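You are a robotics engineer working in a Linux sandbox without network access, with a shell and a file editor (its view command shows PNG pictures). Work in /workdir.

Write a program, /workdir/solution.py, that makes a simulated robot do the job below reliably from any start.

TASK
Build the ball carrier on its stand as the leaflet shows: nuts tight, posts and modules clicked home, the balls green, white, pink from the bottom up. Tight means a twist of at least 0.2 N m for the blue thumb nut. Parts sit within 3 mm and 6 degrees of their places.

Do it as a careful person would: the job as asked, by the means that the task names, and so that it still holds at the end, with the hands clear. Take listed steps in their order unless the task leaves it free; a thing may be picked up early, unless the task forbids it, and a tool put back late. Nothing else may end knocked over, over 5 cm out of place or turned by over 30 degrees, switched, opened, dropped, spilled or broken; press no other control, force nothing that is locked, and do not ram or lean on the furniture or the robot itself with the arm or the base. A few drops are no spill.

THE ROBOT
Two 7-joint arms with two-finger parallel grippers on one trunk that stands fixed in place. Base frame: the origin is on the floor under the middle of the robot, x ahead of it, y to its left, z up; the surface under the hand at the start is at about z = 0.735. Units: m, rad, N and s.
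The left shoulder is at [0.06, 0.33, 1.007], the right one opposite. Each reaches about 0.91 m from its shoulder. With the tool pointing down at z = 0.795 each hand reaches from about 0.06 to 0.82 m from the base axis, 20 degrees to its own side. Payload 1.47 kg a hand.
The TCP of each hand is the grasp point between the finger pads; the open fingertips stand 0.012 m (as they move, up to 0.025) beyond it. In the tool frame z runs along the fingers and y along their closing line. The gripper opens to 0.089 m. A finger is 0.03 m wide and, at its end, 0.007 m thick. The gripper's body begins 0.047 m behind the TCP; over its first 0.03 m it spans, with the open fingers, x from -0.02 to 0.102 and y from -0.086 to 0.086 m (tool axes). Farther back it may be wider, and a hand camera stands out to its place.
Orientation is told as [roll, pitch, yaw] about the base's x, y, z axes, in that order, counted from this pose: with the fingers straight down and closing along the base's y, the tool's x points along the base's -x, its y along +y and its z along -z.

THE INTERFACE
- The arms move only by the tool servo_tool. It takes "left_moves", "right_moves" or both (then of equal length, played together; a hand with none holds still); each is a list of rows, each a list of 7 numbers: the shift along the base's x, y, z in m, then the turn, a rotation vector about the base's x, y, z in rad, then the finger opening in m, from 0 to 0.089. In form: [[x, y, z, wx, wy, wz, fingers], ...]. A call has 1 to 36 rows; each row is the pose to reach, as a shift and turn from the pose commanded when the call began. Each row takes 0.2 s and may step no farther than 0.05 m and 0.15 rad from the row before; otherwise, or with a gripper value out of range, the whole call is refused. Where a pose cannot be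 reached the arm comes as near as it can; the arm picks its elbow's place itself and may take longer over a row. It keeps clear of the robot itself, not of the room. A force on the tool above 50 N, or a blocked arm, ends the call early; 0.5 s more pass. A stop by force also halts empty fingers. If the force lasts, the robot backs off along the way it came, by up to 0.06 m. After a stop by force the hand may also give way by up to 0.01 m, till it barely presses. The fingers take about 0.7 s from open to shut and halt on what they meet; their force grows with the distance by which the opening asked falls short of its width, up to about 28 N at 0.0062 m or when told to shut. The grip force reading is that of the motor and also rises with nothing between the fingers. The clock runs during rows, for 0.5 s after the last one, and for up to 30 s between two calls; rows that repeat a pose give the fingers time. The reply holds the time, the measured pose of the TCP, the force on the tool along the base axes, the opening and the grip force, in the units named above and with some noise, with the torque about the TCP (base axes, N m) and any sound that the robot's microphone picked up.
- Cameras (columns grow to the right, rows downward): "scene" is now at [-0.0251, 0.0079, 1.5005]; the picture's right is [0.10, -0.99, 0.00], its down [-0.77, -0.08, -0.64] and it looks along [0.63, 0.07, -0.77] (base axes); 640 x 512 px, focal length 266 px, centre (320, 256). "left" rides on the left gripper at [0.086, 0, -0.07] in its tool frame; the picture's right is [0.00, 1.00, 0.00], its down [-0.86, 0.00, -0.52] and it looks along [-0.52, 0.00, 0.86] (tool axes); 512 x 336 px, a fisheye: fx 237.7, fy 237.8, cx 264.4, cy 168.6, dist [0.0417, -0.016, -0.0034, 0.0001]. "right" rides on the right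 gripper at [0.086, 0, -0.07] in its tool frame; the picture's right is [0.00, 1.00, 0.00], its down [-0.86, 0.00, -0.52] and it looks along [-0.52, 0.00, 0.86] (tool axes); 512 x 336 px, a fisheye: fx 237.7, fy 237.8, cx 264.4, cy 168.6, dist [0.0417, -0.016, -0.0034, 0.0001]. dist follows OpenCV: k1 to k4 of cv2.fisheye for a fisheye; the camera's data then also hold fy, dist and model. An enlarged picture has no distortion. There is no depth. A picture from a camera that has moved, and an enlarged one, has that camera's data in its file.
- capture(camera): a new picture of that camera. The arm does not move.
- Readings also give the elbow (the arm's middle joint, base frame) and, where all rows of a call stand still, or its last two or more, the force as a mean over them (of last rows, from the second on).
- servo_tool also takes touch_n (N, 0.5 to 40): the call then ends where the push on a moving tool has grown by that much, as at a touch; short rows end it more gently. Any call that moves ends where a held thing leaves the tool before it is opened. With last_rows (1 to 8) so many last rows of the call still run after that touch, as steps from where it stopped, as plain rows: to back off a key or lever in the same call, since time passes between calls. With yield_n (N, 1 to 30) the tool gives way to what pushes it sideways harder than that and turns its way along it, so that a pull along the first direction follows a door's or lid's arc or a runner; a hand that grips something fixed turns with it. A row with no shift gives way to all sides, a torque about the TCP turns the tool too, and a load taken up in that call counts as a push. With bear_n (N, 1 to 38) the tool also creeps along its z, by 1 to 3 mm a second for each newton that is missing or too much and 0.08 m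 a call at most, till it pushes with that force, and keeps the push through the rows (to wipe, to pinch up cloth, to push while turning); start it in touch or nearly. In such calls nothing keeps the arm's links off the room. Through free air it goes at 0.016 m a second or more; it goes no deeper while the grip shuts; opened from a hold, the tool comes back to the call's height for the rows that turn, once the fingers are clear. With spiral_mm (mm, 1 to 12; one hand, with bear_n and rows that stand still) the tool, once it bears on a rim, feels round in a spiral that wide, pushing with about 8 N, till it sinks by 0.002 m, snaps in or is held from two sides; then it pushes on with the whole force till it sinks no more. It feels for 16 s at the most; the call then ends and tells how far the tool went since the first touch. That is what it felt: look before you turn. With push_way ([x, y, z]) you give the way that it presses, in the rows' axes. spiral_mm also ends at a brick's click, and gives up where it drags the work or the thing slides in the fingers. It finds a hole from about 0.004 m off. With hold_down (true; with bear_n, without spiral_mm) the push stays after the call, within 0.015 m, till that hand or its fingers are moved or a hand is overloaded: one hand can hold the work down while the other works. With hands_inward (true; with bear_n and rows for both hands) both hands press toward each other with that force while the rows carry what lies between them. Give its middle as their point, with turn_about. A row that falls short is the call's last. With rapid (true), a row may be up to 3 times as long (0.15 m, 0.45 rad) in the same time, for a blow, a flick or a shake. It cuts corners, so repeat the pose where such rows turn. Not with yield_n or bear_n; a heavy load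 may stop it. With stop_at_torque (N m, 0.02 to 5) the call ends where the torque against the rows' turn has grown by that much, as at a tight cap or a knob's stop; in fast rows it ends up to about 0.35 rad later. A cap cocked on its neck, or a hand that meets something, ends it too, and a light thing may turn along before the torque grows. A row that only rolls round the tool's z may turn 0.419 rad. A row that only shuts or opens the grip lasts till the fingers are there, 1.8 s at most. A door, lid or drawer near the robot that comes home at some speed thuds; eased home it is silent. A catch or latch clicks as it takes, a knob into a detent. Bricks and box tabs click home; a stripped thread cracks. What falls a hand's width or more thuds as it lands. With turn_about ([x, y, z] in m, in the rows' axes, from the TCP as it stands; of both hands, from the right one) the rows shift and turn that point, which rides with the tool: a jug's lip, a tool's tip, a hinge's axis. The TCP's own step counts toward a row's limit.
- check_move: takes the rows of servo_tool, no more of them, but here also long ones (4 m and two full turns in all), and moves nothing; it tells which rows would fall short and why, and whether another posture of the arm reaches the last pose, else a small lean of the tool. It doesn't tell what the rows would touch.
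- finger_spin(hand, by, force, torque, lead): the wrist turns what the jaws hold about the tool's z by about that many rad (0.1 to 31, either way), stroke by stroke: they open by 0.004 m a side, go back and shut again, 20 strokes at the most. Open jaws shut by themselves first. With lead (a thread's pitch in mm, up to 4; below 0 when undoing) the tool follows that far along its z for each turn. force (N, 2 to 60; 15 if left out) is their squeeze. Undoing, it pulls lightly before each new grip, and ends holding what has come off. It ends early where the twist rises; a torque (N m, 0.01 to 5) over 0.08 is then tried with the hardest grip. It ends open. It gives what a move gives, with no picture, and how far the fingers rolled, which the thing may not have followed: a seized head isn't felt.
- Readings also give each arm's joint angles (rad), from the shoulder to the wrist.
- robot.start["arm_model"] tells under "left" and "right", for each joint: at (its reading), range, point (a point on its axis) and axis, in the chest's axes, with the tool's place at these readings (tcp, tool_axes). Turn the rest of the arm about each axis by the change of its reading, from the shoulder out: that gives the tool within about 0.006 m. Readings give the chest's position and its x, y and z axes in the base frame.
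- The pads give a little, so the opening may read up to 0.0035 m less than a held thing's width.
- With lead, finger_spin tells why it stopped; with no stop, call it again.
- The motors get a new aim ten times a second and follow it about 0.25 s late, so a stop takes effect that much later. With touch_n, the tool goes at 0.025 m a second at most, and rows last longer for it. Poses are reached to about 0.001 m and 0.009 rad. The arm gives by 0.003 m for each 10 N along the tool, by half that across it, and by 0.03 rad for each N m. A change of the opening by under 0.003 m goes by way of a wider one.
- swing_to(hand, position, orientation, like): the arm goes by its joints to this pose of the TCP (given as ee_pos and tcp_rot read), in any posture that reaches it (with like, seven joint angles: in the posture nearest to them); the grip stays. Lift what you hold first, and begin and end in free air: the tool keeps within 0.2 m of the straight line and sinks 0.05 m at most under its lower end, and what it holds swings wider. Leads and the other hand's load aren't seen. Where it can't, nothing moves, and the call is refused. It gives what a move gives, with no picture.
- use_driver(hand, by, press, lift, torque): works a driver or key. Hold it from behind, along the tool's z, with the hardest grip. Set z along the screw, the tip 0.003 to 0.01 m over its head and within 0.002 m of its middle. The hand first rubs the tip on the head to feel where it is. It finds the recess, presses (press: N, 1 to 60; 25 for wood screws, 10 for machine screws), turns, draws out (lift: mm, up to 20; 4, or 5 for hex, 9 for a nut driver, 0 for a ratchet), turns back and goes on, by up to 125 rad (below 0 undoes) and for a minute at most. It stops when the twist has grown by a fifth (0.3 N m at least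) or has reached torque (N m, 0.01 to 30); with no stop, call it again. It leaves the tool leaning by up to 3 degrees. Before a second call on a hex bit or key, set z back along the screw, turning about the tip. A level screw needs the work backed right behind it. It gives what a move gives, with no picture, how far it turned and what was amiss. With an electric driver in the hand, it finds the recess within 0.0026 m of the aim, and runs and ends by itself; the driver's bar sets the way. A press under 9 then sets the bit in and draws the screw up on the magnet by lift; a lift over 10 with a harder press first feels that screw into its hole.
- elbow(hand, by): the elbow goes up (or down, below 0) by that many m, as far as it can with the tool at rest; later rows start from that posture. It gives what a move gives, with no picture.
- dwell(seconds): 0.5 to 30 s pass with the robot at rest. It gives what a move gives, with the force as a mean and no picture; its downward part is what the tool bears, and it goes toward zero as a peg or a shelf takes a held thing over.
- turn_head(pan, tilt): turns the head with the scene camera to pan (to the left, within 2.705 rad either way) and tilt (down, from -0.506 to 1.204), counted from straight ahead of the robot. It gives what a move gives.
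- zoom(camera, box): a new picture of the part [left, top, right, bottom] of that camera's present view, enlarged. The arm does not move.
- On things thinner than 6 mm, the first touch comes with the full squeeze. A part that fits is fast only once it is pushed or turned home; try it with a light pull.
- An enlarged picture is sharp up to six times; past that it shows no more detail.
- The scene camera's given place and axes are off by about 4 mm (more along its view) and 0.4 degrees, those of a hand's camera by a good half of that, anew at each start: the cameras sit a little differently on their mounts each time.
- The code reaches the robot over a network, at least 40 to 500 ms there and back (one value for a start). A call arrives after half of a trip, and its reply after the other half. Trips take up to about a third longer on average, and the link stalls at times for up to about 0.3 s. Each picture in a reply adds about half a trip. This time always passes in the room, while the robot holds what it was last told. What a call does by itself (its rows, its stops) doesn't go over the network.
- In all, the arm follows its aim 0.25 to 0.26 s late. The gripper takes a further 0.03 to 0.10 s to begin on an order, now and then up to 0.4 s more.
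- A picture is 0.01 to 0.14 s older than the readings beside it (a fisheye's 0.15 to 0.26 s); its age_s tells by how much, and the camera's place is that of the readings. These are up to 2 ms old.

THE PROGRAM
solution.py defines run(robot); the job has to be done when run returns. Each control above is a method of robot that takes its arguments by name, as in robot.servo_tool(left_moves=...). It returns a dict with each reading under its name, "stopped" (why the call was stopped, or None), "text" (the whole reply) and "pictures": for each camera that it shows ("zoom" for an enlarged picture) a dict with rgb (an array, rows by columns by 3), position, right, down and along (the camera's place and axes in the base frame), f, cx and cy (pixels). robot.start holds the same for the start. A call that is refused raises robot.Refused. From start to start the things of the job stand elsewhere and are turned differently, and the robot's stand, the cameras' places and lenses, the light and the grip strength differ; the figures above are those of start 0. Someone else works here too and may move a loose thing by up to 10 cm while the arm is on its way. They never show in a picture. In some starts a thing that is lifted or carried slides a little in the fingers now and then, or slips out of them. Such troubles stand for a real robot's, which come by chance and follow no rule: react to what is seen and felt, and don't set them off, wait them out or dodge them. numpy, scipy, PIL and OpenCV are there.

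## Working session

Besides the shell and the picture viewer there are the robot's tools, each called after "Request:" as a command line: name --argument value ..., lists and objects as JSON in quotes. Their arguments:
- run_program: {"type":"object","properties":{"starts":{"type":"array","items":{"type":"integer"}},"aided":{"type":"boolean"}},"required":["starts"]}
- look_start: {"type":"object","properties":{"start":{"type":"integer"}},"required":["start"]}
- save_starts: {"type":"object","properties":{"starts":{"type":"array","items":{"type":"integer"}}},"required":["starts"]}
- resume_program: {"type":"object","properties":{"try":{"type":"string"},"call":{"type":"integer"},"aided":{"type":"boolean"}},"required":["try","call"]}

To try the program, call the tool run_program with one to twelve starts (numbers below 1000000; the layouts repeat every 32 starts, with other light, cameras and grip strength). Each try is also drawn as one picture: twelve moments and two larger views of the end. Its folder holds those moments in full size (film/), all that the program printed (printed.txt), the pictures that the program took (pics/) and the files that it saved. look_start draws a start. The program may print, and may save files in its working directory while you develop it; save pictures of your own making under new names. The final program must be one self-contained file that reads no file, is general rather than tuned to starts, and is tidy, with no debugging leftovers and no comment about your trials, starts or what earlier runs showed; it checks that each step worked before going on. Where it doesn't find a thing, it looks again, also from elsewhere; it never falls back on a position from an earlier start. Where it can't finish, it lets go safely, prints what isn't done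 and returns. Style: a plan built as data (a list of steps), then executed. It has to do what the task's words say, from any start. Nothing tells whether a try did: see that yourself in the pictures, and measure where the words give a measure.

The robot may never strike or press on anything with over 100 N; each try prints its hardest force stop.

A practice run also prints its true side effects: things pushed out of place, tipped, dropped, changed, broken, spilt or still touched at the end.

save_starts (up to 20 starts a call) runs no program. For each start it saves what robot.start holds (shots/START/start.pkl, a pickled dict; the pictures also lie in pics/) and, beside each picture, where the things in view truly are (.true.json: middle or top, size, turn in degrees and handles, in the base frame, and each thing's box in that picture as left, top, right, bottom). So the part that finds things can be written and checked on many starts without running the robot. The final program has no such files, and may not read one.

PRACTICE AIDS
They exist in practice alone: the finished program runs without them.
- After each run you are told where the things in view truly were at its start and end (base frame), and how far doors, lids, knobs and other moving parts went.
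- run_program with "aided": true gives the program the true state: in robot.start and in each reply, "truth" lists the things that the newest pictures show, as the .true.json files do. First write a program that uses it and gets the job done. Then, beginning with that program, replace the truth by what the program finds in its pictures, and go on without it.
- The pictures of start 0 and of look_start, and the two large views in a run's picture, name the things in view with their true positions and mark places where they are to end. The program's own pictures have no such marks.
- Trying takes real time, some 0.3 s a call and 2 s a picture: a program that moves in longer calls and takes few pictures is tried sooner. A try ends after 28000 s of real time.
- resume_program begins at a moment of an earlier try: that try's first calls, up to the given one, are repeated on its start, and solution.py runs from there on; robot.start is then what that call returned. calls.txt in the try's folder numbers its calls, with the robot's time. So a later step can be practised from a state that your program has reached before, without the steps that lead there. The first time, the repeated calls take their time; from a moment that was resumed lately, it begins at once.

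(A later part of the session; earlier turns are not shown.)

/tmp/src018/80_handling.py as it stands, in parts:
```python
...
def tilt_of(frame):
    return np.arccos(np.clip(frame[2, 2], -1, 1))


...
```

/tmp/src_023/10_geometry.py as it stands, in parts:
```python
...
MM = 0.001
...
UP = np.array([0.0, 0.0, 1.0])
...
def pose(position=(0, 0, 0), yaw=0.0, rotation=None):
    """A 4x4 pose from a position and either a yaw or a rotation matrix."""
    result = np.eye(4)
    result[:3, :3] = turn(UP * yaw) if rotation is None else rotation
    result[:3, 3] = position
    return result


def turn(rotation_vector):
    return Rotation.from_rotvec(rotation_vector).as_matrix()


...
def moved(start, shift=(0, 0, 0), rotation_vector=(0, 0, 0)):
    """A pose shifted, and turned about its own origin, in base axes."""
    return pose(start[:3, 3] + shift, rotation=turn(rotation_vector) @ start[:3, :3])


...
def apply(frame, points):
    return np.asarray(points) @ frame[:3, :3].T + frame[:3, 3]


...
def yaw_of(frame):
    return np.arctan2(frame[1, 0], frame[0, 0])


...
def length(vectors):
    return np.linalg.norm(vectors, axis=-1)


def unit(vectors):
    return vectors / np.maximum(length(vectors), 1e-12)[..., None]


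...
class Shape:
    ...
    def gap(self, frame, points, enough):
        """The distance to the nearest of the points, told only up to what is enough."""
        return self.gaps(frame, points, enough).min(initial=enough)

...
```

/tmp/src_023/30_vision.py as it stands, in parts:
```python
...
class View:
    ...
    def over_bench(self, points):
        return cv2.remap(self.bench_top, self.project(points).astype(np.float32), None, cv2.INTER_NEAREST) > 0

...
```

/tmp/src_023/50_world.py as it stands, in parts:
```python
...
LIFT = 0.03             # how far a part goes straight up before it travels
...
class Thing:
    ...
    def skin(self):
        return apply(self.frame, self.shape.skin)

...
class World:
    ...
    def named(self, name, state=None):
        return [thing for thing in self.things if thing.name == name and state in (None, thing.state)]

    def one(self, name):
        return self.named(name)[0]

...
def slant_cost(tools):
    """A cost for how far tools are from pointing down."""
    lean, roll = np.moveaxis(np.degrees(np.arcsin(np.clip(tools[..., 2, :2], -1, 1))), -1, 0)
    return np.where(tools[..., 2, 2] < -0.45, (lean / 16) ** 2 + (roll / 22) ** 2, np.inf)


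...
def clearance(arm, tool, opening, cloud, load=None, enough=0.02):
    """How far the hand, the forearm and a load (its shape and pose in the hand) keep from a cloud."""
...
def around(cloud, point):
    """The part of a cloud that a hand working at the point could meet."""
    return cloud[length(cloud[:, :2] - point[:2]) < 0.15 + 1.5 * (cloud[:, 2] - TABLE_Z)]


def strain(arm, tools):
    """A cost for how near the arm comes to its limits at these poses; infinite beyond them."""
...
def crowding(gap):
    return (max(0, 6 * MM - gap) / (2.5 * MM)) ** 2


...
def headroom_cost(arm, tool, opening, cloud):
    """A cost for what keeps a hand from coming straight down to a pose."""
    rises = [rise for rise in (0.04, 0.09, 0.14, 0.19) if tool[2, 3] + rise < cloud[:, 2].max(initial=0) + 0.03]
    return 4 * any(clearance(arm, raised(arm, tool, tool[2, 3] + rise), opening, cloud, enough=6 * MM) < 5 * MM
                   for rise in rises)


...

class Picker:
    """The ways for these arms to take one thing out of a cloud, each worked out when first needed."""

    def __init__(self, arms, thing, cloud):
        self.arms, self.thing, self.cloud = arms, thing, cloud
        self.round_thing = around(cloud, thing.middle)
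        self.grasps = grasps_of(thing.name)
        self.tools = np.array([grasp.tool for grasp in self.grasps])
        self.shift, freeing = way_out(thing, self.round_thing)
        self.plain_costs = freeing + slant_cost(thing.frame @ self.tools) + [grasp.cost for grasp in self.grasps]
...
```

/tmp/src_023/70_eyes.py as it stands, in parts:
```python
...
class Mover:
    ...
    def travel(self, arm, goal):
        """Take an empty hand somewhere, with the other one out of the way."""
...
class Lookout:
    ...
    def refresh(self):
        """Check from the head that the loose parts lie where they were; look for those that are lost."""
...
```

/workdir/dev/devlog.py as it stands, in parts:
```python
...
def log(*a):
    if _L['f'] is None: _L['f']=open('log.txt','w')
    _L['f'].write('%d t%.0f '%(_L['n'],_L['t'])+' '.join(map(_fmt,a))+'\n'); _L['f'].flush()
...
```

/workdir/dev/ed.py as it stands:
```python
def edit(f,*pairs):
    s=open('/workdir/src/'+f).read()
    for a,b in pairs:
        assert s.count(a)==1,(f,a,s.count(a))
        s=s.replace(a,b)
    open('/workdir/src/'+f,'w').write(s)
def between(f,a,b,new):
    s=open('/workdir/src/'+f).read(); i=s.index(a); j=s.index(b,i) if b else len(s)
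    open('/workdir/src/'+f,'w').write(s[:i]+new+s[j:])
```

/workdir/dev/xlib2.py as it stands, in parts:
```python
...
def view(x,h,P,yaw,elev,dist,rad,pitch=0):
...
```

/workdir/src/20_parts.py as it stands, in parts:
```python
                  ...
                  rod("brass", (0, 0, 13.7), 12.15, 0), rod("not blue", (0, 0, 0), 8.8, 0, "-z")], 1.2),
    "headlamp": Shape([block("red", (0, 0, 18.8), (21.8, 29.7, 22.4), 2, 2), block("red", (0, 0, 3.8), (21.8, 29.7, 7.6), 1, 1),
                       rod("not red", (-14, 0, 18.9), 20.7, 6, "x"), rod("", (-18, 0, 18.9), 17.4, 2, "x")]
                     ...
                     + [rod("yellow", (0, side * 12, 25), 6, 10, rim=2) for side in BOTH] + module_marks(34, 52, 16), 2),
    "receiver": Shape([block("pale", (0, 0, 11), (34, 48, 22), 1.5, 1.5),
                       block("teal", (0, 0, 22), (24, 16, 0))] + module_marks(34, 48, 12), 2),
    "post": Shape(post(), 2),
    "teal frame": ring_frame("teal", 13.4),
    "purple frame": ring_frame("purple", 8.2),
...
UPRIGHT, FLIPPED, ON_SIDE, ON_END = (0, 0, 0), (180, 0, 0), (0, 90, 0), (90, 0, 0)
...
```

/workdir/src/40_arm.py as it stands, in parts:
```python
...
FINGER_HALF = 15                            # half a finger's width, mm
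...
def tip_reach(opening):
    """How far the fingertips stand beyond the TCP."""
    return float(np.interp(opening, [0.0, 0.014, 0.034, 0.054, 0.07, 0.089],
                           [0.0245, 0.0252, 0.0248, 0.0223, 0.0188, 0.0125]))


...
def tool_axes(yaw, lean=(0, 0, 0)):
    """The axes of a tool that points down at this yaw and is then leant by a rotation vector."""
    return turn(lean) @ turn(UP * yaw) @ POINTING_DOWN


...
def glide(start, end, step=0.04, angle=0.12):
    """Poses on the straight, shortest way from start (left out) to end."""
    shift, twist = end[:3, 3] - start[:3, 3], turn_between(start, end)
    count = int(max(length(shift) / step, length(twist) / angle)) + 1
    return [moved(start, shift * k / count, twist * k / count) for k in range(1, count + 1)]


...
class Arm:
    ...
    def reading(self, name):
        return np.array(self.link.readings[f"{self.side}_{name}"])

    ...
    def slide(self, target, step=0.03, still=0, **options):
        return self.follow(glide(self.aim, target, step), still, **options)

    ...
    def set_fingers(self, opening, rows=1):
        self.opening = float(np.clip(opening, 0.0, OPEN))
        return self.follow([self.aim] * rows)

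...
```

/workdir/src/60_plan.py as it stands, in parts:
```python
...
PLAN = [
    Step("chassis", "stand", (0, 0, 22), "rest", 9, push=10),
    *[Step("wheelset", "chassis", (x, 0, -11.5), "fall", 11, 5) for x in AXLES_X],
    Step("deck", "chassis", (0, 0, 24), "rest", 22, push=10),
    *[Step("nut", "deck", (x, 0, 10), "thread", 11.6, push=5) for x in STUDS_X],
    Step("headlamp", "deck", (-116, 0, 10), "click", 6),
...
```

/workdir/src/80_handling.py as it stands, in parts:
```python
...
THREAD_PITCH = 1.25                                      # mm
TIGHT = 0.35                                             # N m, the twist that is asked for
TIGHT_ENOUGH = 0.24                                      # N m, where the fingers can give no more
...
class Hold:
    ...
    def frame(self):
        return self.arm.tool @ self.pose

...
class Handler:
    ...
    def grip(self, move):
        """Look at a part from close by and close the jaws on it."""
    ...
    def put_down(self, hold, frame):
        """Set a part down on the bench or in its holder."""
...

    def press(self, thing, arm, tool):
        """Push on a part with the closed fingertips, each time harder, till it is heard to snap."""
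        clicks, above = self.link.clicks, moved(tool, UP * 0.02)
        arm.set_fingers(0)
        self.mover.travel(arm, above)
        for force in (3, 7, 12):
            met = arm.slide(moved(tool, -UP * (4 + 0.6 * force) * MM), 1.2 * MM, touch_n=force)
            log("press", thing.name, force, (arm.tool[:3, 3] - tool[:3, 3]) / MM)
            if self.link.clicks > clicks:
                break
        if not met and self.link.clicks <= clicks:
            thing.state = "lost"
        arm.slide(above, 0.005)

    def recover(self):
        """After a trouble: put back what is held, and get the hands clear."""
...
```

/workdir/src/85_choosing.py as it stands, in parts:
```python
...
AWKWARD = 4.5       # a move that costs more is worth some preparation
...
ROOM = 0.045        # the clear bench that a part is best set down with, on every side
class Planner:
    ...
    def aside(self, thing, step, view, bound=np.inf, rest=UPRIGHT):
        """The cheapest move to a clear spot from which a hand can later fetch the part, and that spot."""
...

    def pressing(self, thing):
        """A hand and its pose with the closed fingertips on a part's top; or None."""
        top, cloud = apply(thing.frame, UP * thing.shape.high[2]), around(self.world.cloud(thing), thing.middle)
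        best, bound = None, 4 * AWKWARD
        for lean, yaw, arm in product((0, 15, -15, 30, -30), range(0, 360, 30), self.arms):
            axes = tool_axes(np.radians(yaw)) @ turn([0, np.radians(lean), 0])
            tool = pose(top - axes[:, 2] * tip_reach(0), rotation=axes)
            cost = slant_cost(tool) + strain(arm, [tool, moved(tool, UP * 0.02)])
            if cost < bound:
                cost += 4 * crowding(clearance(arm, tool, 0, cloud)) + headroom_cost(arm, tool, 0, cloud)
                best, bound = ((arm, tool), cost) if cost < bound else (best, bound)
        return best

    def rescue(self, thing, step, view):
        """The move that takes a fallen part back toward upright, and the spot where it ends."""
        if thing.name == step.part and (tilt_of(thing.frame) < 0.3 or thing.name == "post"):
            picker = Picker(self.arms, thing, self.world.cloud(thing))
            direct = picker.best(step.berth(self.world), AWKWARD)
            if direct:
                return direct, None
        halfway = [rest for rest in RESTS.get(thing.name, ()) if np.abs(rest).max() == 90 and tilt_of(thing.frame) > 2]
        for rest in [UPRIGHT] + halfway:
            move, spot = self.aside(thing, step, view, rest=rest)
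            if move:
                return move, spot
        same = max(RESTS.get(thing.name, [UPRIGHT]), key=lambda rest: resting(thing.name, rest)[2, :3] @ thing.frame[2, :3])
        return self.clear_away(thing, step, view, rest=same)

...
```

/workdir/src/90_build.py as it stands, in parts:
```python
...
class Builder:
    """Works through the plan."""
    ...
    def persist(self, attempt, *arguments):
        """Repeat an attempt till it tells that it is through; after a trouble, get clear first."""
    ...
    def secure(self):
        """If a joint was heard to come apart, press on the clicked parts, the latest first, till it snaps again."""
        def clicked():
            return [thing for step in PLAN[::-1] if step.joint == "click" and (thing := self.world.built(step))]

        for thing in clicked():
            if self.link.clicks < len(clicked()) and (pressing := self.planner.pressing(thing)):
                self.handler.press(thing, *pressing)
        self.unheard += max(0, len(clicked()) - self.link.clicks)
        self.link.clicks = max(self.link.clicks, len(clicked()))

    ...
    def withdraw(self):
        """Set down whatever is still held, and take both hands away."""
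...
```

```bash
cd /workdir; cat src/40_arm.py; cat dev/r1.py dev/t21.py dev/mk.py
```

```text
# -------------------------------------------------------------------- arms

POINTING_DOWN = np.diag([-1.0, 1.0, -1.0])
CAMERA = pose([0.086, 0.0, -0.07], rotation=np.array(
    [[0.0, -0.8557, -0.5174], [1.0, 0.0, 0.0], [0.0, -0.5174, 0.8557]]))
OPEN = 0.089
PACE = 0.025                                # between the stations of a hand's way
FINGER_HALF = 15                            # half a finger's width, mm
UPPER_ARM, FOREARM, FOREARM_RADIUS = 0.2977, 0.3512, 0.06
WRIST_BACK, WRIST_ASIDE = 0.247, 0.076      # the wrist's pivot, from the TCP
FOREARM_KINK = 0.2225                       # between the forearm and its rolling axis


def tip_reach(opening):
    """How far the fingertips stand beyond the TCP."""
    return float(np.interp(opening, [0.0, 0.014, 0.034, 0.054, 0.07, 0.089],
                           [0.0245, 0.0252, 0.0248, 0.0223, 0.0188, 0.0125]))


@lru_cache(maxsize=None)
def jaws_shape(opening_mm):
    """The two fingers with their knuckles, in the tool's frame."""
    jaw, tip = opening_mm / 2, tip_reach(opening_mm * MM) / MM
    pads = [(2 * FINGER_HALF, thick, near, far) for thick, near, far in ((7.5, 0, 4), (10.5, 4, 8), (13, 8, 42))]
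    links = [(18, 29, 38, 53), (18, 54 - 0.28 * jaw, 53, tip + 90)]
    return Shape([block("", (0, side * (jaw + thick / 2), tip - (near + far) / 2), (wide, thick, far - near))
                  for wide, thick, near, far in pads + links for side in BOTH])


PALM = Shape([block("", (0, 0, -62.5), (40, 104, 29), 4)])
HAND_BODY = Shape(PALM.solids + [block("", (-9, 0, -116), (92, 104, 78), 8), rod("", (0, 0, -222), 88, 134),
                                 block("", (92, 0, -81), (28, 28, 28)), block("", (65, 0, -108), (70, 26, 46))])


@lru_cache(maxsize=None)
def hand_shape(opening_mm):
    """The whole gripper with its camera and the wrist."""
    return Shape(jaws_shape(opening_mm).solids + HAND_BODY.solids)


def tool_axes(yaw, lean=(0, 0, 0)):
    """The axes of a tool that points down at this yaw and is then leant by a rotation vector."""
    return turn(lean) @ turn(UP * yaw) @ POINTING_DOWN


def yaw_and_lean(tool):
    axis = np.cross(-UP, tool[:3, 2])
    lean = unit(axis) * np.arctan2(length(axis), -tool[2, 2])
    return yaw_of(turn(-lean) @ tool[:3, :3] @ POINTING_DOWN), lean


def backed(tool, distance):
    """The tool drawn back along its own axis."""
    return moved(tool, -distance * tool[:3, 2])


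def glide(start, end, step=0.04, angle=0.12):
    """Poses on the straight, shortest way from start (left out) to end."""
    shift, twist = end[:3, 3] - start[:3, 3], turn_between(start, end)
    count = int(max(length(shift) / step, length(twist) / angle)) + 1
    return [moved(start, shift * k / count, twist * k / count) for k in range(1, count + 1)]


def resampled(poses, step, angle=0.13):
    """Evenly spaced poses along a chain of them, whose first is left out."""
    shifts = np.diff([each[:3, 3] for each in poses], axis=0)
    twists = np.array([turn_between(start, end) for start, end in zip(poses, poses[1:])])
    marks = np.cumsum([0, *np.maximum(length(shifts) / step, length(twists) / angle) + 1e-9])
    places = np.interp(np.linspace(0, marks[-1], int(marks[-1]) + 2)[1:-1], marks, range(len(poses)))
    return [moved(poses[int(k)], shifts[int(k)] * (k % 1), twists[int(k)] * (k % 1)) for k in places] + [poses[-1]]


@dataclass
class Posture:
    elbow: np.ndarray
    wrist: np.ndarray
    slack: float        # how much farther the arm could stretch
    bend: float         # between forearm and tool; the wrist is singular at 0
    roll: float         # of the last joint; it ends just short of 0 and of a full turn

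    def workable(self, slack=0.006, roll=0.2):
        return (self.slack > slack and self.slack < 0.47 and 0.22 < self.bend < 2.4
                and roll < self.roll < 2 * np.pi - roll)


class Arm:
    """One arm with its gripper and camera."""

    def __init__(self, link, side):
        self.link, self.side = link, side
        self.sign = 1 if side == "left" else -1
        self.shoulder = np.array([0.06, self.sign * 0.33, 1.007])
        self.aim = self.tool
        self.opening, self.parked = OPEN, False
        self.shunned = []       # poses of the tool at which something went wrong
        self.mount, self.bench = np.eye(4), None     # the camera's error of place, and its colour of the bench
        self.lens = link.robot.start["pictures"][side]

    def reading(self, name):
        return np.array(self.link.readings[f"{self.side}_{name}"])

    @property
    def tool(self):
        axes = Rotation.from_euler("xyz", self.reading("tcp_rot")).as_matrix() @ POINTING_DOWN
        return pose(self.reading("ee_pos"), rotation=axes)

    @property
    def width(self):
        return float(self.reading("gripper_width"))

    def bearing(self, point):
        return np.arctan2(*(point - self.shoulder)[1::-1])

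    def posture(self, tool):
        """How the arm stands, elbow up, with the tool at that pose."""
        axis = tool[:3, 2]
        forearm = unit(self.shoulder - tool[:3, 3]) * [1, 1, 0]
        for _ in range(4):
            aside = unit(forearm - axis * (forearm @ axis))
            wrist = tool[:3, 3] - WRIST_BACK * axis + WRIST_ASIDE * aside
            span = length(self.shoulder - wrist)
            inward = (self.shoulder - wrist) / span
            upward = unit(UP - inward * inward[2])
            rise = np.arccos(np.clip((span ** 2 + FOREARM ** 2 - UPPER_ARM ** 2) / (2 * span * FOREARM), -1, 1))
            forearm = inward * np.cos(rise + FOREARM_KINK) + upward * np.sin(rise + FOREARM_KINK)
        elbow = wrist + FOREARM * (inward * np.cos(rise) + upward * np.sin(rise))
        bend = np.arccos(np.clip(-forearm @ axis, -1, 1))
        if np.cross(forearm, axis) @ np.cross(inward, upward) > 0:
            bend = -bend
        roll = np.arctan2(aside @ tool[:3, 1], aside @ tool[:3, 0]) % (2 * np.pi)
        return Posture(elbow, wrist, UPPER_ARM + FOREARM - span, bend, roll)

    def sweep(self, start, end, roll=None):
        """Poses from start (left out) to end that turn the wrist the way its end stops allow."""
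        (yaw0, lean0), (yaw1, lean1) = yaw_and_lean(start), yaw_and_lean(end)
        roll = self.posture(start).roll if roll is None else roll
        expected = (self.posture(end).roll - roll + self.bearing(end[:3, 3]) - self.bearing(start[:3, 3]))
        twist = expected + wrap(yaw1 - yaw0 - expected)
        shift = end[:3, 3] - start[:3, 3]
        count = int(max(length(shift) / PACE, (abs(twist) + length(lean1 - lean0)) / 0.13)) + 1
        return [pose(start[:3, 3] + shift * t, rotation=tool_axes(yaw0 + twist * t, lean0 + (lean1 - lean0) * t))
                for t in np.arange(1, count + 1) / count]

    @property
    def roll(self):
        return np.pi + self.sign * self.reading("joint angles")[6]

    @property
    def twisted(self):
        """Whether the elbow has wandered far to the side."""
        return abs(self.reading("joint angles")[2]) > 1.0

    def follow(self, poses, still=0, **options):
        """Lead the tool through the poses. Gives None, or why it stopped short."""
        poses = list(poses) + [poses[-1]] * still
        while poses:
            rows, line = [], [self.aim]
            for target in poses[:36]:
                twist = turn_between(self.aim, target)
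                if rows and length(twist) > 2.9:
                    break
                rows.append([*map(float, target[:3, 3] - self.aim[:3, 3]), *map(float, twist), self.opening])
                line.append(target)
            reply = self.link.call("servo_tool", **{f"{self.side}_moves": rows}, **options)
            trouble = reply["stopped"] or ("out of reach" if "out of reach" in reply["text"] else None)
            self.aim = self.tool if trouble or "bear_n" in options else line[-1]
            if "lies on the row's line" in reply["text"]:
                self.aim = min((at for start, end in zip(line, line[1:]) for at in [start, *glide(start, end, 0.5 * MM)]),
                               key=lambda at: length(at[:3, 3] - self.aim[:3, 3]))
            if trouble:
                return trouble
            poses = poses[len(rows):]
        return None

    def slide(self, target, step=0.03, still=0, **options):
        return self.follow(glide(self.aim, target, step), still, **options)

    def swing(self, tool):
        """Go by the joints to a pose in free air, with the elbow up. Tells whether that worked."""
        posture = self.posture(tool)
        like = [-self.sign * self.bearing(posture.wrist), 0, 0, 1.7, 0, 1.4, self.sign * (posture.roll - np.pi)]
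        angles = Rotation.from_matrix(tool[:3, :3] @ POINTING_DOWN).as_euler("xyz")
        try:
            self.link.call("swing_to", hand=self.side, position=tool[:3, 3].tolist(),
                           orientation=angles.tolist(), like=[float(angle) for angle in like])
        except self.link.robot.Refused as refusal:
            log("refused", refusal)
            return False
        there = length(self.tool[:3, 3] - tool[:3, 3]) < 2.5 * MM and length(turn_between(self.tool, tool)) < 0.015
        self.aim = tool if there else self.tool
        return there

    def set_fingers(self, opening, rows=1):
        self.opening = float(np.clip(opening, 0.0, OPEN))
        return self.follow([self.aim] * rows)

    def look(self, points, border=8):
        """An enlarged view of the points through this arm's camera."""
        camera = self.tool @ CAMERA
        lens = dict(self.lens, position=camera[:3, 3], right=camera[:3, 0], down=camera[:3, 1], along=camera[:3, 2])
        pixels = View(lens, bench=self.bench).project(points)
        view = View(self.link.zoom(self.side, pixels, border, self.lens), self.mount, self.bench)
        view.jaws = [(jaws_shape(round(self.width / MM)), self.tool), (PALM, self.tool)]
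        return view


class Link:
    """The robot's controls, with the newest readings and a count of the clicks."""

    def __init__(self, robot):
        self.robot = robot
        self.readings = robot.start
        self.clicks = 0         # snaps heard, less the pops of joints that came apart again

    def call(self, control, **arguments):
        reply = getattr(self.robot, control)(**arguments)
        if "left_ee_pos" in reply:
            self.readings = reply
        for line in reply["text"].splitlines():
            if line.startswith("heard:"):
                self.clicks += line.count("snap") - line.count("pop")
        return reply

    def zoom(self, camera, pixels, border, lens):
        """An enlarged picture of the box round these pixels."""
        size = np.array(lens["rgb"].shape[1::-1])
        middle = np.clip((pixels.min(0) + pixels.max(0)) / 2, 24, size - 24)
        half = np.maximum((pixels.max(0) - pixels.min(0)) / 2 + border, 40)
        box = [*np.maximum(middle - half, 0), *np.minimum(middle + half, size)]
        return self.call("zoom", camera=camera, box=[int(v) for v in box])["pictures"]["zoom"]
import random
STOP=99; DROP=0.0; LOOSE=0.0
_H={'row':None,'rng':None,'b':None}
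_grip=Handler.grip
def _grip2(self,move):
    hold=_grip(self,move)
    _H['row']=_H['rng'].randint(3,34) if _H['rng'].random()<DROP*(0.5 if 'ball' in hold.thing.name else 1) else None
    return hold
Handler.grip=_grip2
_lead=Mover.lead
def _lead2(self,arm,way):
    k,hold=_H['row'],_H['b'].handler.hold
    if hold and k is not None:
        _H['row']=None; k=min(k,len(way)-2); rows=[]
        for i,t in enumerate(way[:k+2]):
            rows.append([*map(float,t[:3,3]-arm.aim[:3,3]),*map(float,turn_between(arm.aim,t)),arm.opening if i<k else min(OPEN,arm.width+0.012)])
        if max(length(np.array(r[3:6])) for r in rows)<2.8:
            log('DROP',hold.thing.name,k,way[k]@hold.pose); print('test drop',hold.thing.name,end='; ')
            self.link.call('servo_tool',**{arm.side+'_moves':rows}); arm.aim=arm.tool; arm.opening=rows[-1][-1]
            raise Trouble('test drop')
    _lead(self,arm,way)
Mover.lead=_lead2
_click=Handler.click
def _click2(self,hold,step,place,attempt):
    if attempt==0 and _H['rng'].random()<LOOSE:
        c=self.link.clicks
        if self.lower(hold,place,2.5*MM)<3.4*MM and self.link.clicks==c: log('LOOSE',hold.thing.name); print('test loose',hold.thing.name,end='; '); return True
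        if self.link.clicks>c: return True
    return _click(self,hold,step,place,attempt)
Handler.click=_click2
def run(robot):
    b=_H['b']=Builder(robot); i=-1; _H['rng']=random.Random(float(robot.start['left_ee_pos'][0])+LAST)
    skipped=[]; un=b.unfinished; b.unfinished=lambda:[s for s in un() if s not in skipped]
    try:
        b.persist(b.lookout.survey)
        for _ in range(40):
            if not b.unfinished() or PLAN.index(b.unfinished()[0])>=STOP: break
            i=PLAN.index(b.unfinished()[0])
            log('=== STEP',i,PLAN[i].part,'real',round(time.time()-_L['t0']))
            pickle.dump([(t.name,t.frame,t.state) for t in b.world.things],open('world%02d.pkl'%i,'wb'))
            try: b.persist(b.advance,PLAN[i])
            except Trouble as e:
                pickle.dump([(t.name,t.frame,t.state,t.examined) for t in b.world.things],open('fail%02d.pkl'%i,'wb'))
                if i not in (1,2,4,5,6,7,9,16,17,18) or len(skipped)>1: raise
                print('skipped',i,e); b.handler.recover(); skipped.append(PLAN[i])
                b.world.things[:]=[t for t in b.world.things if t.state!='lost']
        print('all done')
    except Trouble as e: print('stopped at',i,e)
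    except Exception:
        import traceback; log(traceback.format_exc()); print('CRASH at',i,traceback.format_exc()[-200:])
    try: b.withdraw(); b.lookout.overview()
    except Exception as e: print('end',repr(e))
    print('calls',_L['n'],'real',round(time.time()-_L['t0']),'clicks',b.link.clicks,'unheard',b.unheard)
# Monte Carlo: a part lies at random near the carrier at its step; can the planner mount it?  t21.py steps count [seed]
exec(open('/workdir/dev/t20.py').read().split('\nif __name__')[0])
def scene(k,seed):
    rng=np.random.default_rng(seed*100+k); w,view=layout(int(rng.choice([2,4,5,6,8,10,12,14,15,16,18,19])))
    for st in PLAN[:k]:
        t=w.named(st.part,'loose')[0]; t.frame=st.target(w); t.state='built'; t.step=st
    for t in list(w.things):
        if t.state=='loose' and t.name!=PLAN[k].part and t.name not in ('post','deck') and abs(t.middle[0]-w.one('stand').frame[0,3])<0.11 and abs(t.middle[1]-w.one('stand').frame[1,3])<0.2: w.things.remove(t)
    th=w.named(PLAN[k].part,'loose')[0]; cloud=w.cloud(th); c=w.one('stand').frame[:3,3]
    rests=[r for r in RESTS.get(th.name,[UPRIGHT]) if th.name!='post' or r==ON_SIDE]
    while True:
        rest=rests[rng.integers(len(rests))] if rng.random()<0.7 else rests[0]
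        yaw=rng.uniform(0,6.3) if rng.random()<0.5 else rng.normal(np.pi/2*rng.choice([-1,1]),0.2)
        f=pose(c+[rng.normal(0,0.07),rng.uniform(-0.2,0.2),0],yaw)@resting(th.name,rest)
        if th.shape.gap(f,cloud,0.01)>0.5*MM and w.vacant(th.name,f,th) and w.one('stand').shape.gap(w.one('stand').frame,apply(f,th.shape.skin),MM)>0 and apply(f,th.shape.skin)[:,0].max()<c[0]+0.14: break
    th.frame=f; th.examined=True
    for t in w.named(th.name,'loose'):
        if t is not th: w.things.remove(t)
    return w,view,th,rest
def solve(w,view,th,k):
    P=Planner(w,arms); st=PLAN[k]; out=[]
    for tries in range(7):
        try: move,spot=P.next_move(st,view)
        except Trouble: return False,out
        out.append('%s%s%.0f'%('' if move.thing is th else move.thing.name[:4]+':',move.arm.side[0],move.cost))
        if spot is None: return move.thing is th,out
        move.thing.frame=spot; P.cleared[st,move.thing]+=1
        if move.thing is th and (th.name=='post' and tilt_of(spot)<0.1): return True,out
        move.thing.examined=tilt_of(spot)>0.1
    return False,out
if __name__=='__main__':
  for k in map(int,sys.argv[1].split(',')):
    bad=0; T0=time.time(); N=int(sys.argv[2]); S=int(sys.argv[3]) if len(sys.argv)>3 else 0; worst=0; L=[]
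    for seed in range(S,S+N):
        w,view,th,rest=scene(k,seed); at=(th.middle-w.one('stand').frame[:3,3])/MM; f=th.frame; t0=time.time()
        ok,out=solve(w,view,th,k); worst=max(worst,time.time()-t0)
        if not ok: bad+=1; L.append('%d:(%.0f,%.0f y%.0f X%.0f)%s%s'%(seed,*at[:2],np.degrees(yaw_of(f@inverse(resting(th.name,rest)))),w.one('stand').frame[0,3]*1e3,'' if rest==UPRIGHT else rest,' '.join(out[:3])))
    print(k,PLAN[k].part,'failed %d/%d'%(bad,N),'%.0fs worst %.0fs'%(time.time()-T0,worst),' '.join(L[:7]),flush=True)
# usage: mk.py runfile SEED [DROP LOOSE]  -> solution.py (dev build)
import sys,glob,py_compile
rf,last=sys.argv[1],int(sys.argv[2])
s='\n\n'.join(open(f).read() for f in sorted(glob.glob('/workdir/src/*.py'))+['/workdir/dev/devlog.py',rf])+f'\nLAST={last}\n'
if len(sys.argv)>3: s+=f'DROP={sys.argv[3]}\nLOOSE={sys.argv[4]}\n'
open('/workdir/solution.py','w').write(s); py_compile.compile('/workdir/solution.py',doraise=True)
```

```bash
cd /workdir; sed -n 95,249p src/10_geometry.py; cat dev/t20.py; cat dev/devlog.py
```

```text
@dataclass
class Solid:
    """A block with rounded corners and rims. Rods, rings and balls are special cases.

    One without thickness is a mark: a patch of colour on a face. One without a
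    colour hides things and is in the way, but its outline is not looked for.
    """
    colour: str
    frame: np.ndarray
    half: np.ndarray
    corner: float = 0.0
    rim: float = 0.0
    bore: float = 0.0


def block(colour, centre, size, corner=0.0, rim=0.0, degrees=(0, 0, 0)):
    """A block, turned by a rotation vector in degrees; all other measures are in mm."""
    return Solid(colour, pose(np.multiply(centre, MM), rotation=turn(np.radians(degrees))),
                 np.multiply(size, MM / 2), corner * MM, rim * MM)


def rod(colour, centre, diameter, height, axis="z", rim=0.0, bore=0.0):
    """A cylinder or ring; all measures are in mm."""
    return Solid(colour, pose(np.multiply(centre, MM), rotation=AXES[axis]),
                 np.multiply([diameter, diameter, height], MM / 2),
                 diameter * MM / 2, rim * MM, bore * MM / 2)


def contour(half_x, half_y, corner, pitch):
    """Points and outward normals round a rounded rectangle."""
    points, normals = [], []
    inner = np.array([half_x - corner, half_y - corner, 0.0])
    for quarter in range(4):
        out, ahead = turn(UP * quarter * np.pi / 2).T[:2]
        side = abs(inner @ ahead)
        for t in spread(2 * side, pitch):
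            points.append(out * (abs(inner @ out) + corner) + ahead * side * t)
            normals.append(out)
        for t in spread(corner * np.pi / 2, pitch, 3 * (corner > 2 * MM)):
            normal = turn(UP * (t + 1) * np.pi / 4) @ out
            points.append(inner * np.sign(np.round(out + ahead)) + normal * corner)
            normals.append(normal)
    return np.reshape(points, (-1, 3)), np.reshape(normals, (-1, 3))


def spread(span, pitch, least=0):
    """Evenly spaced values in (-1, 1), one for each pitch of the span."""
    count = max(least, int(span / pitch + 0.47))
    return (2 * np.arange(count) + 1) / max(count, 1) - 1


def solid_edges(solid, pitch):
    """Samples on a solid's edges: core point, tangent, both faces' normals, rounding."""
    a, b, h = solid.half
    rims = [(*contour(a, b, solid.corner, pitch), solid.rim)]
    if solid.bore:
        points, normals = contour(solid.bore, solid.bore, solid.bore, pitch)
        rims.append((points, -normals, 0.0))
    edges = []
    for points, normals, rounding in rims:
        for side in (1, -1) if h else (1,):
            for point, normal in zip(points, normals):
                core = point - rounding * normal + UP * side * (h - rounding)
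                edges.append((core, np.cross(UP, normal), UP * side, normal, rounding))
    for sx, sy in ((1, 1), (1, -1), (-1, 1), (-1, -1)):
        for t in spread(2 * (h - solid.rim), pitch):
            core = [sx * (a - solid.corner), sy * (b - solid.corner), t * (h - solid.rim)]
            edges.append((core, UP, [sx, 0, 0], [0, sy, 0], solid.corner))
    axes = solid.frame[:3, :3]
    return [(apply(solid.frame, core), axes @ tangent, axes @ first, axes @ second,
             rounding, solid.colour, h == 0) for core, tangent, first, second, rounding in edges]


def solid_skin(solid, pitch):
    """Points all over a solid's outside."""
    lines = [np.linspace(-half, half, int(2 * half / pitch) + 2) for half in solid.half]
    points = np.stack(np.meshgrid(*lines), -1).reshape(-1, 3)
    points = points[np.any(np.abs(points) >= solid.half, 1)]
    for rounding, axes in ((solid.corner, [1, 1, 0]), (solid.rim, [1, 1, 1])):
        core = np.where(axes, np.clip(points, rounding - solid.half, solid.half - rounding), points)
        points = core + unit(points - core) * np.minimum(length(points - core), rounding)[:, None]
    return apply(solid.frame, points[length(points[:, :2]) >= solid.bore])


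class Shape:
    """A rigid thing made of solids: gives distances to it, and samples of its edges and skin."""

    def __init__(self, solids, pitch=2.5):
        self.pitch = pitch * MM
        self.solids = [s for s in solids if s.half[2] > 0]
        self.frames = np.array([inverse(s.frame) for s in self.solids])
        self.halves = np.array([s.half for s in self.solids])
        self.corners, self.rims, self.bores = np.array(
            [(s.corner, s.rim, s.bore) for s in self.solids]).T
        self.solid_colours = np.array([s.colour for s in self.solids])
        boxes = np.array([apply(s.frame, list(product((-1, 1), repeat=3)) * s.half) for s in self.solids])
        self.lows, self.highs, self.hull = boxes.min(1), boxes.max(1), boxes.reshape(-1, 3)
        self.low, self.high = self.hull.min(0), self.hull.max(0)
        self.middle = (self.low + self.high) / 2
        self.radius = length(self.hull - self.middle).max()
        edges = [e for s in solids if s.colour for e in solid_edges(s, self.pitch)]
        self.edges = [np.array(column) for column in zip(*edges)]

    @cached_property
    def skin(self):
        return np.vstack([solid_skin(solid, max(self.pitch, 4 * MM)) for solid in self.solids])

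    def distances(self, points):
        """Signed distance from each point (shape frame) to each solid."""
        local = np.tensordot(points, self.frames[:, :3, :3], (-1, -1)) + self.frames[:, :3, 3]
        x = np.abs(local[..., 0]) - self.halves[:, 0] + self.corners
        y = np.abs(local[..., 1]) - self.halves[:, 1] + self.corners
        flat = quadrant_distance(x, y) - self.corners
        if self.bores.any():
            inside = self.bores - np.hypot(local[..., 0], local[..., 1])
            flat = np.where(self.bores > 0, np.maximum(flat, inside), flat)
        z = np.abs(local[..., 2]) - self.halves[:, 2]
        return quadrant_distance(flat + self.rims, z + self.rims) - self.rims

    def gaps(self, frame, points, enough):
        """The distances to those of the points that may be nearer than what is enough."""
        hull = apply(frame, self.hull)
        close = apply(inverse(frame), points[within(points, hull.min(0) - enough, hull.max(0) + enough)])
        close = close[within(close, self.low - enough, self.high + enough)]
        close = close[within(close[:, None], self.lows - enough, self.highs + enough).any(1)]
        return self.distances(close).min(1)

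    def gap(self, frame, points, enough):
        """The distance to the nearest of the points, told only up to what is enough."""
        return self.gaps(frame, points, enough).min(initial=enough)

    def struck(self, frame, starts, directions):
        """For each ray the index of the solid that it meets first, or -1."""
        starts = apply(inverse(frame), starts)
        directions = directions @ frame[:3, :3]
        nearest = dot(self.middle - starts, directions)
        miss = length(starts + nearest[:, None] * directions - self.middle)
        along = np.maximum(nearest - self.radius, 0.0)
        result = np.full(len(starts), -1)
        live = np.flatnonzero((miss < self.radius) & (nearest > -self.radius))
        while len(live):
            gaps = self.distances(starts[live] + along[live, None] * directions[live])
            gap = gaps.min(1)
            result[live[gap < 0]] = gaps.argmin(1)[gap < 0]
            along[live] += np.maximum(gap, 2 * MM)
            live = live[(gap >= 0) & (along[live] < nearest[live] + self.radius)]
        return result


def within(points, low, high):
    return reduce(np.logical_and, ((points[..., k] > low[..., k]) & (points[..., k] < high[..., k]) for k in range(3)))


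def quadrant_distance(x, y):
    return np.hypot(np.maximum(x, 0), np.maximum(y, 0)) + np.minimum(np.maximum(x, y), 0)
# rescue planning on a saved failure: t20.py run step name
exec(open('/workdir/dev/t8.py').read().split('\nif __name__')[0])
def failed(run,k):
    w=World(); w.things+=[Thing(*t) for t in pickle.load(open('/workdir/runs/%s/fail%02d.pkl'%(run,k),'rb'))]
    for st in PLAN:
        for t in w.named(st.part,'built'):
            if t.step is None and length(t.frame[:3,3]-st.target(w)[:3,3])<0.01: t.step=st
    return w,FakeView(w.one('stand').frame[:3,3])
def F(v):
    rv=np.degrees(turn_between(pose(yaw=yaw_of(v)),v)); return '[%.0f %.0f %.0f y%.0f tilt%.0f]'%(*(v[:3,3]-[0,0,TABLE_Z])*1e3,np.degrees(yaw_of(v)),np.degrees(tilt_of(v)))
def M(m): return None if not m else '%s lean %.0f cost %.1f %s'%(m.arm.side,np.degrees(np.arcsin((m.thing.frame@m.pick.tool)[2,0])),m.cost,m.pick.kind)
arms=[FakeArm('left'),FakeArm('right')]
if __name__=='__main__':
  for a in sys.argv[1:]:
    run,k=a.split(':'); k=int(k); w,view=failed(run,k); P=Planner(w,arms); st=PLAN[k]
    for th in w.things:
        if th.state=='loose' and th.examined and th.name==st.part:
            t0=time.time(); pk=Picker(arms,th,w.cloud(th)); print(a,th.name,F(th.frame),'easiest',M(pk.best()),'shift',pk.shift,'%.1fs'%(time.time()-t0))
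            for rest in RESTS.get(th.name,[UPRIGHT]):
                t0=time.time(); sp=list(islice(P.clear_spots(th,st,view,pk.cloud,rest),12)); print(' ',rest,len(sp),[(F(s),M(pk.best(Berth(s),60))) for s in sp[:3]],'%.1fs'%(time.time()-t0))
import pickle, time, base64, zlib
def _fmt(v):
    if isinstance(v,np.ndarray) and v.shape==(4,4):
        rv=np.degrees(turn_between(pose(yaw=yaw_of(v)),v))
        return '[%.1f %.1f %.1f y%.1f%s]'%(*(v[:3,3]-[0,0,TABLE_Z])*1e3,np.degrees(yaw_of(v)),' t%.1f,%.1f'%tuple(rv[:2]) if length(rv)>0.05 else '')
    if isinstance(v,np.ndarray): return '('+' '.join('%.2f'%x for x in v.ravel())+')'
    if isinstance(v,float): return '%.2f'%v
    return str(v)
_L={'n':0,'t':0,'f':None,'t0':time.time()}
def log(*a):
    if _L['f'] is None: _L['f']=open('log.txt','w')
    _L['f'].write('%d t%.0f '%(_L['n'],_L['t'])+' '.join(map(_fmt,a))+'\n'); _L['f'].flush()
_call=Link.call
def _logged(self,control,**k):
    _L['n']+=1
    r=_call(self,control,**k)
    _L['t']=r.get('clock',_L['t'])
    keep=[l for l in r['text'].split('\n') if l.strip() and not l.startswith(('left_','right_','chest','head','clock','left joints','right joints'))]
    if keep and control not in ('zoom','capture'): log('   >',control,' / '.join(keep).replace('the force on the tool changed by as much as was asked','TOUCH').split('; the commanded pose')[0][:300], *[l for l in keep if 'ound' in l or 'hear' in l])
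    if control not in ('zoom','capture'):
        if 'g' not in _L: _L['g']=open('arms.txt','w')
        _L['g'].write('%d %s %s\n'%(_L['n'],control,' '.join('%s %s %s q %s e %s w %s'%(h[0],r[h+'_ee_pos'],r[h+'_tcp_rot'],r[h+'_joint angles'],r[h+'_elbow'],r[h+'_gripper_width']) for h in ('left','right') if h+'_moves' in k or k.get('hand')==h))); _L['g'].flush()
    if 'truth' in r: _L['truth']=r['truth']
    return r
Link.call=_logged
def keep(views,name,point,world):
    _L['k']=_L.get('k',0)+1
    pickle.dump(dict(name=name,point=point,world=[(t.name,t.frame,t.state) for t in world.things],views=[dict(picture=v.picture,mount=inverse(v.given)@v.frame,bench=v.bench,tool=v.jaws[0][1]) for v in views]),open('exam%03d.pkl'%_L['k'],'wb'))
    return 'exam%03d'%_L['k']
```

```bash
cd /workdir; cp -r src /tmp/src_024pre; cat > /tmp/e1.py <<'EOF'
exec(open('/workdir/dev/ed.py').read())
between('85_choosing.py','    def pressing(self, thing):','    def rescue(self, thing, step, view):','''    def touching(self, thing, point, shift=np.zeros(3), bound=4 * AWKWARD):
        """The cheapest way under a bound to set the closed fingertips on a point of a part and draw it along."""
        best, cloud = None, around(self.world.cloud(thing), point + shift / 2)
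        for lean, yaw, arm in product((0, 15, -15, 30, -30), range(0, 360, 30), self.arms):
            axes = tool_axes(np.radians(yaw)) @ turn([0, np.radians(lean), 0])
            corner = -np.sign(round(axes[2, 0], 2)) * FINGER_HALF * MM * shift.any()
            tool = pose(point - axes @ [corner, 0, tip_reach(0)], rotation=axes)
            ends = [tool, moved(tool, shift)]
            cost = slant_cost(tool) + strain(arm, ends + [moved(end, UP * 0.02) for end in ends])
            if cost < bound:
                cost += 4 * crowding(min(clearance(arm, at, 0, cloud) for at in [tool] + glide(*ends, 0.015)))
            if cost < bound:
                cost += max(headroom_cost(arm, end, 0, cloud) for end in ends)
                best, bound = (Touch(arm, thing, tool, shift, cost), cost) if cost < bound else (best, bound)
        return best

    def slides(self, thing, view):
        """The level shifts by which a part can slide over the bench, those that leave it most room first."""
        shape, cloud, found = thing.shape, self.world.cloud(thing), []
        least = min(0, shape.gap(thing.frame, cloud, ROOM)) - MM
        for yaw in np.arange(16) * np.pi / 8:
            for far in np.arange(1, 21) * 0.01:
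                shift = far * turn(UP * yaw)[:, 0]
                room = shape.gap(moved(thing.frame, shift), cloud, ROOM)
                if room < least or not view.over_bench(apply(thing.frame, shape.hull) + 1.5 * shift).all():
                    break
                found += [(room - 0.1 * far, shift)] * (far > 0.015)
        chosen = []
        for _, shift in sorted(found, key=lambda one: -one[0]):
            if all(length(shift - other) > 0.015 + 0.2 * length(shift) for other in chosen):
                chosen.append(shift)
                yield shift

    def dragging(self, thing, view, bound=np.inf):
        """The best way to draw a part out into the open by its top, or None."""
        tops = thing.skin[thing.skin[:, 2] > thing.skin[:, 2].max() - 2 * MM]
        points = [tops[length(tops - tops.mean(0)).argmin()]]
        for _ in range(5):
            points.append(tops[length(tops[:, None] - points).min(1).argmax()])
        points = [tops[length(tops - point).argsort()[:12]].mean(0) for point in points]
        best = None
        for shift in islice(self.slides(thing, view), 12):
            there = replace(thing, frame=moved(thing.frame, shift))
            onward = Picker(self.arms, there, self.world.cloud(thing)).best(bound=40)
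            for point in points:
                cost = (onward.cost if onward else 40) + 20 * length(shift) + 30 * length(point - points[0])
                touch = cost < bound and self.touching(thing, point, shift, min(bound - cost, 4 * AWKWARD))
                if touch:
                    best, bound = touch, cost + touch.cost
        return best

''')
edit('50_world.py',('''class Picker:
''','''@dataclass
class Touch:
    """The closed fingertips on a part's top, and how far they draw it along."""
    arm: Arm
    thing: Thing
    tool: np.ndarray
    shift: np.ndarray
    cost: float


class Picker:
'''))
edit('90_build.py',('''            if self.link.clicks < len(clicked()) and (pressing := self.planner.pressing(thing)):
                self.handler.press(thing, *pressing)
''','''            top = apply(thing.frame, UP * thing.shape.high[2])
            if self.link.clicks < len(clicked()) and (touch := self.planner.touching(thing, top)):
                self.handler.press(touch)
'''))
edit('80_handling.py',('''    def press(self, thing, arm, tool):
        """Push on a part with the closed fingertips, each time harder, till it is heard to snap."""
        clicks, above = self.link.clicks, moved(tool, UP * 0.02)
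''','''    def drag(self, touch):
        """Draw a part over the bench with the closed fingertips on its top."""
        arm, thing = touch.arm, touch.thing
        arm.set_fingers(0)
        self.mover.travel(arm, moved(touch.tool, UP * 0.02))
        thing.frame, thing.state = moved(thing.frame, touch.shift), "lost"
        if arm.slide(moved(touch.tool, -UP * 8 * MM), 1.2 * MM, touch_n=DRAGGING):
            log("drag", (arm.tool[:3, 3] - touch.tool[:3, 3]) / MM, arm.reading("contact_force"))
            arm.slide(moved(arm.aim, touch.shift), 0.004, **DRAG_OPTIONS)
            log("dragged", (arm.tool[:3, 3] - touch.tool[:3, 3]) / MM, arm.reading("contact_force"))
        arm.slide(moved(arm.aim, UP * LIFT), 0.005)

    def press(self, touch):
        """Push on a part with the closed fingertips, each time harder, till it is heard to snap."""
        arm, thing, tool = touch.arm, touch.thing, touch.tool
        clicks, above = self.link.clicks, moved(tool, UP * 0.02)
'''),('''TIGHT = 0.35 ''','''DRAGGING = 4
DRAG_OPTIONS = dict(touch_n=10)
TIGHT = 0.35 '''))
EOF
python /tmp/e1.py; cat dev/ed.py
cat > dev/r_drag.py <<'EOF'
def run(robot):
    global DRAGGING, DRAG_OPTIONS
    b=Builder(robot); b.persist(b.lookout.survey); w=b.world; P=b.planner
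    mode=int(float(robot.start['left_ee_pos'][0])*1e4)%2
    def go(th):
        b.lookout.refresh()
        t=P.dragging(th,b.lookout.view)
        if not t: print(th.name,'none'); return
        t.shift[:]=unit(t.shift)*max(length(t.shift),0.03) if th.name!='deck' else t.shift
        f0=th.frame.copy(); m0=th.middle
        b.handler.drag(t)
        try: b.lookout.refresh()
        except Trouble as e: print(th.name,e); w.things.remove(th); return
        print(th.name,np.round(t.shift[:2]/MM),'went',np.round((th.middle-m0)/MM),'yaw %.0f tilt %.0f'%(np.degrees(yaw_of(th.frame)-yaw_of(f0)),np.degrees(tilt_of(th.frame))),end='; ')
    for k,name in enumerate(['deck','battery','teal frame','nut','motor','cross','headlamp','receiver']):
        if (k+mode)%2: DRAGGING,DRAG_OPTIONS=3,dict(bear_n=5,push_way=[0,0,-1]); print('B',end=' ')
        else: DRAGGING,DRAG_OPTIONS=4,dict(touch_n=10); print('T',end=' ')
        if k//2%2!=int(float(robot.start['right_ee_pos'][0])*1e4)%2 and k>1: continue
        try: go(w.one(name))
        except Exception as e:
            import traceback; print(traceback.format_exc()[-300:]); b.handler.recover()
    try:
        th=w.named('post')[0]; b.lookout.refresh()
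        move,spot=P.aside(th,PLAN[10],b.lookout.view,rest=ON_SIDE)
        if move:
            h=b.handler.grip(move); b.handler.put_down(h,spot); th.state='lost'; go(th); go(th)
        else: print('post stays')
    except Exception as e:
        import traceback; print(traceback.format_exc()[-300:])
    b.withdraw()
EOF
python dev/mk.py dev/r_drag.py 0
```

```text
def edit(f,*pairs):
    s=open('/workdir/src/'+f).read()
    for a,b in pairs:
        assert s.count(a)==1,(f,a,s.count(a))
        s=s.replace(a,b)
    open('/workdir/src/'+f,'w').write(s)
def between(f,a,b,new):
    s=open('/workdir/src/'+f).read(); i=s.index(a); j=s.index(b,i) if b else len(s)
    open('/workdir/src/'+f,'w').write(s[:i]+new+s[j:])
```

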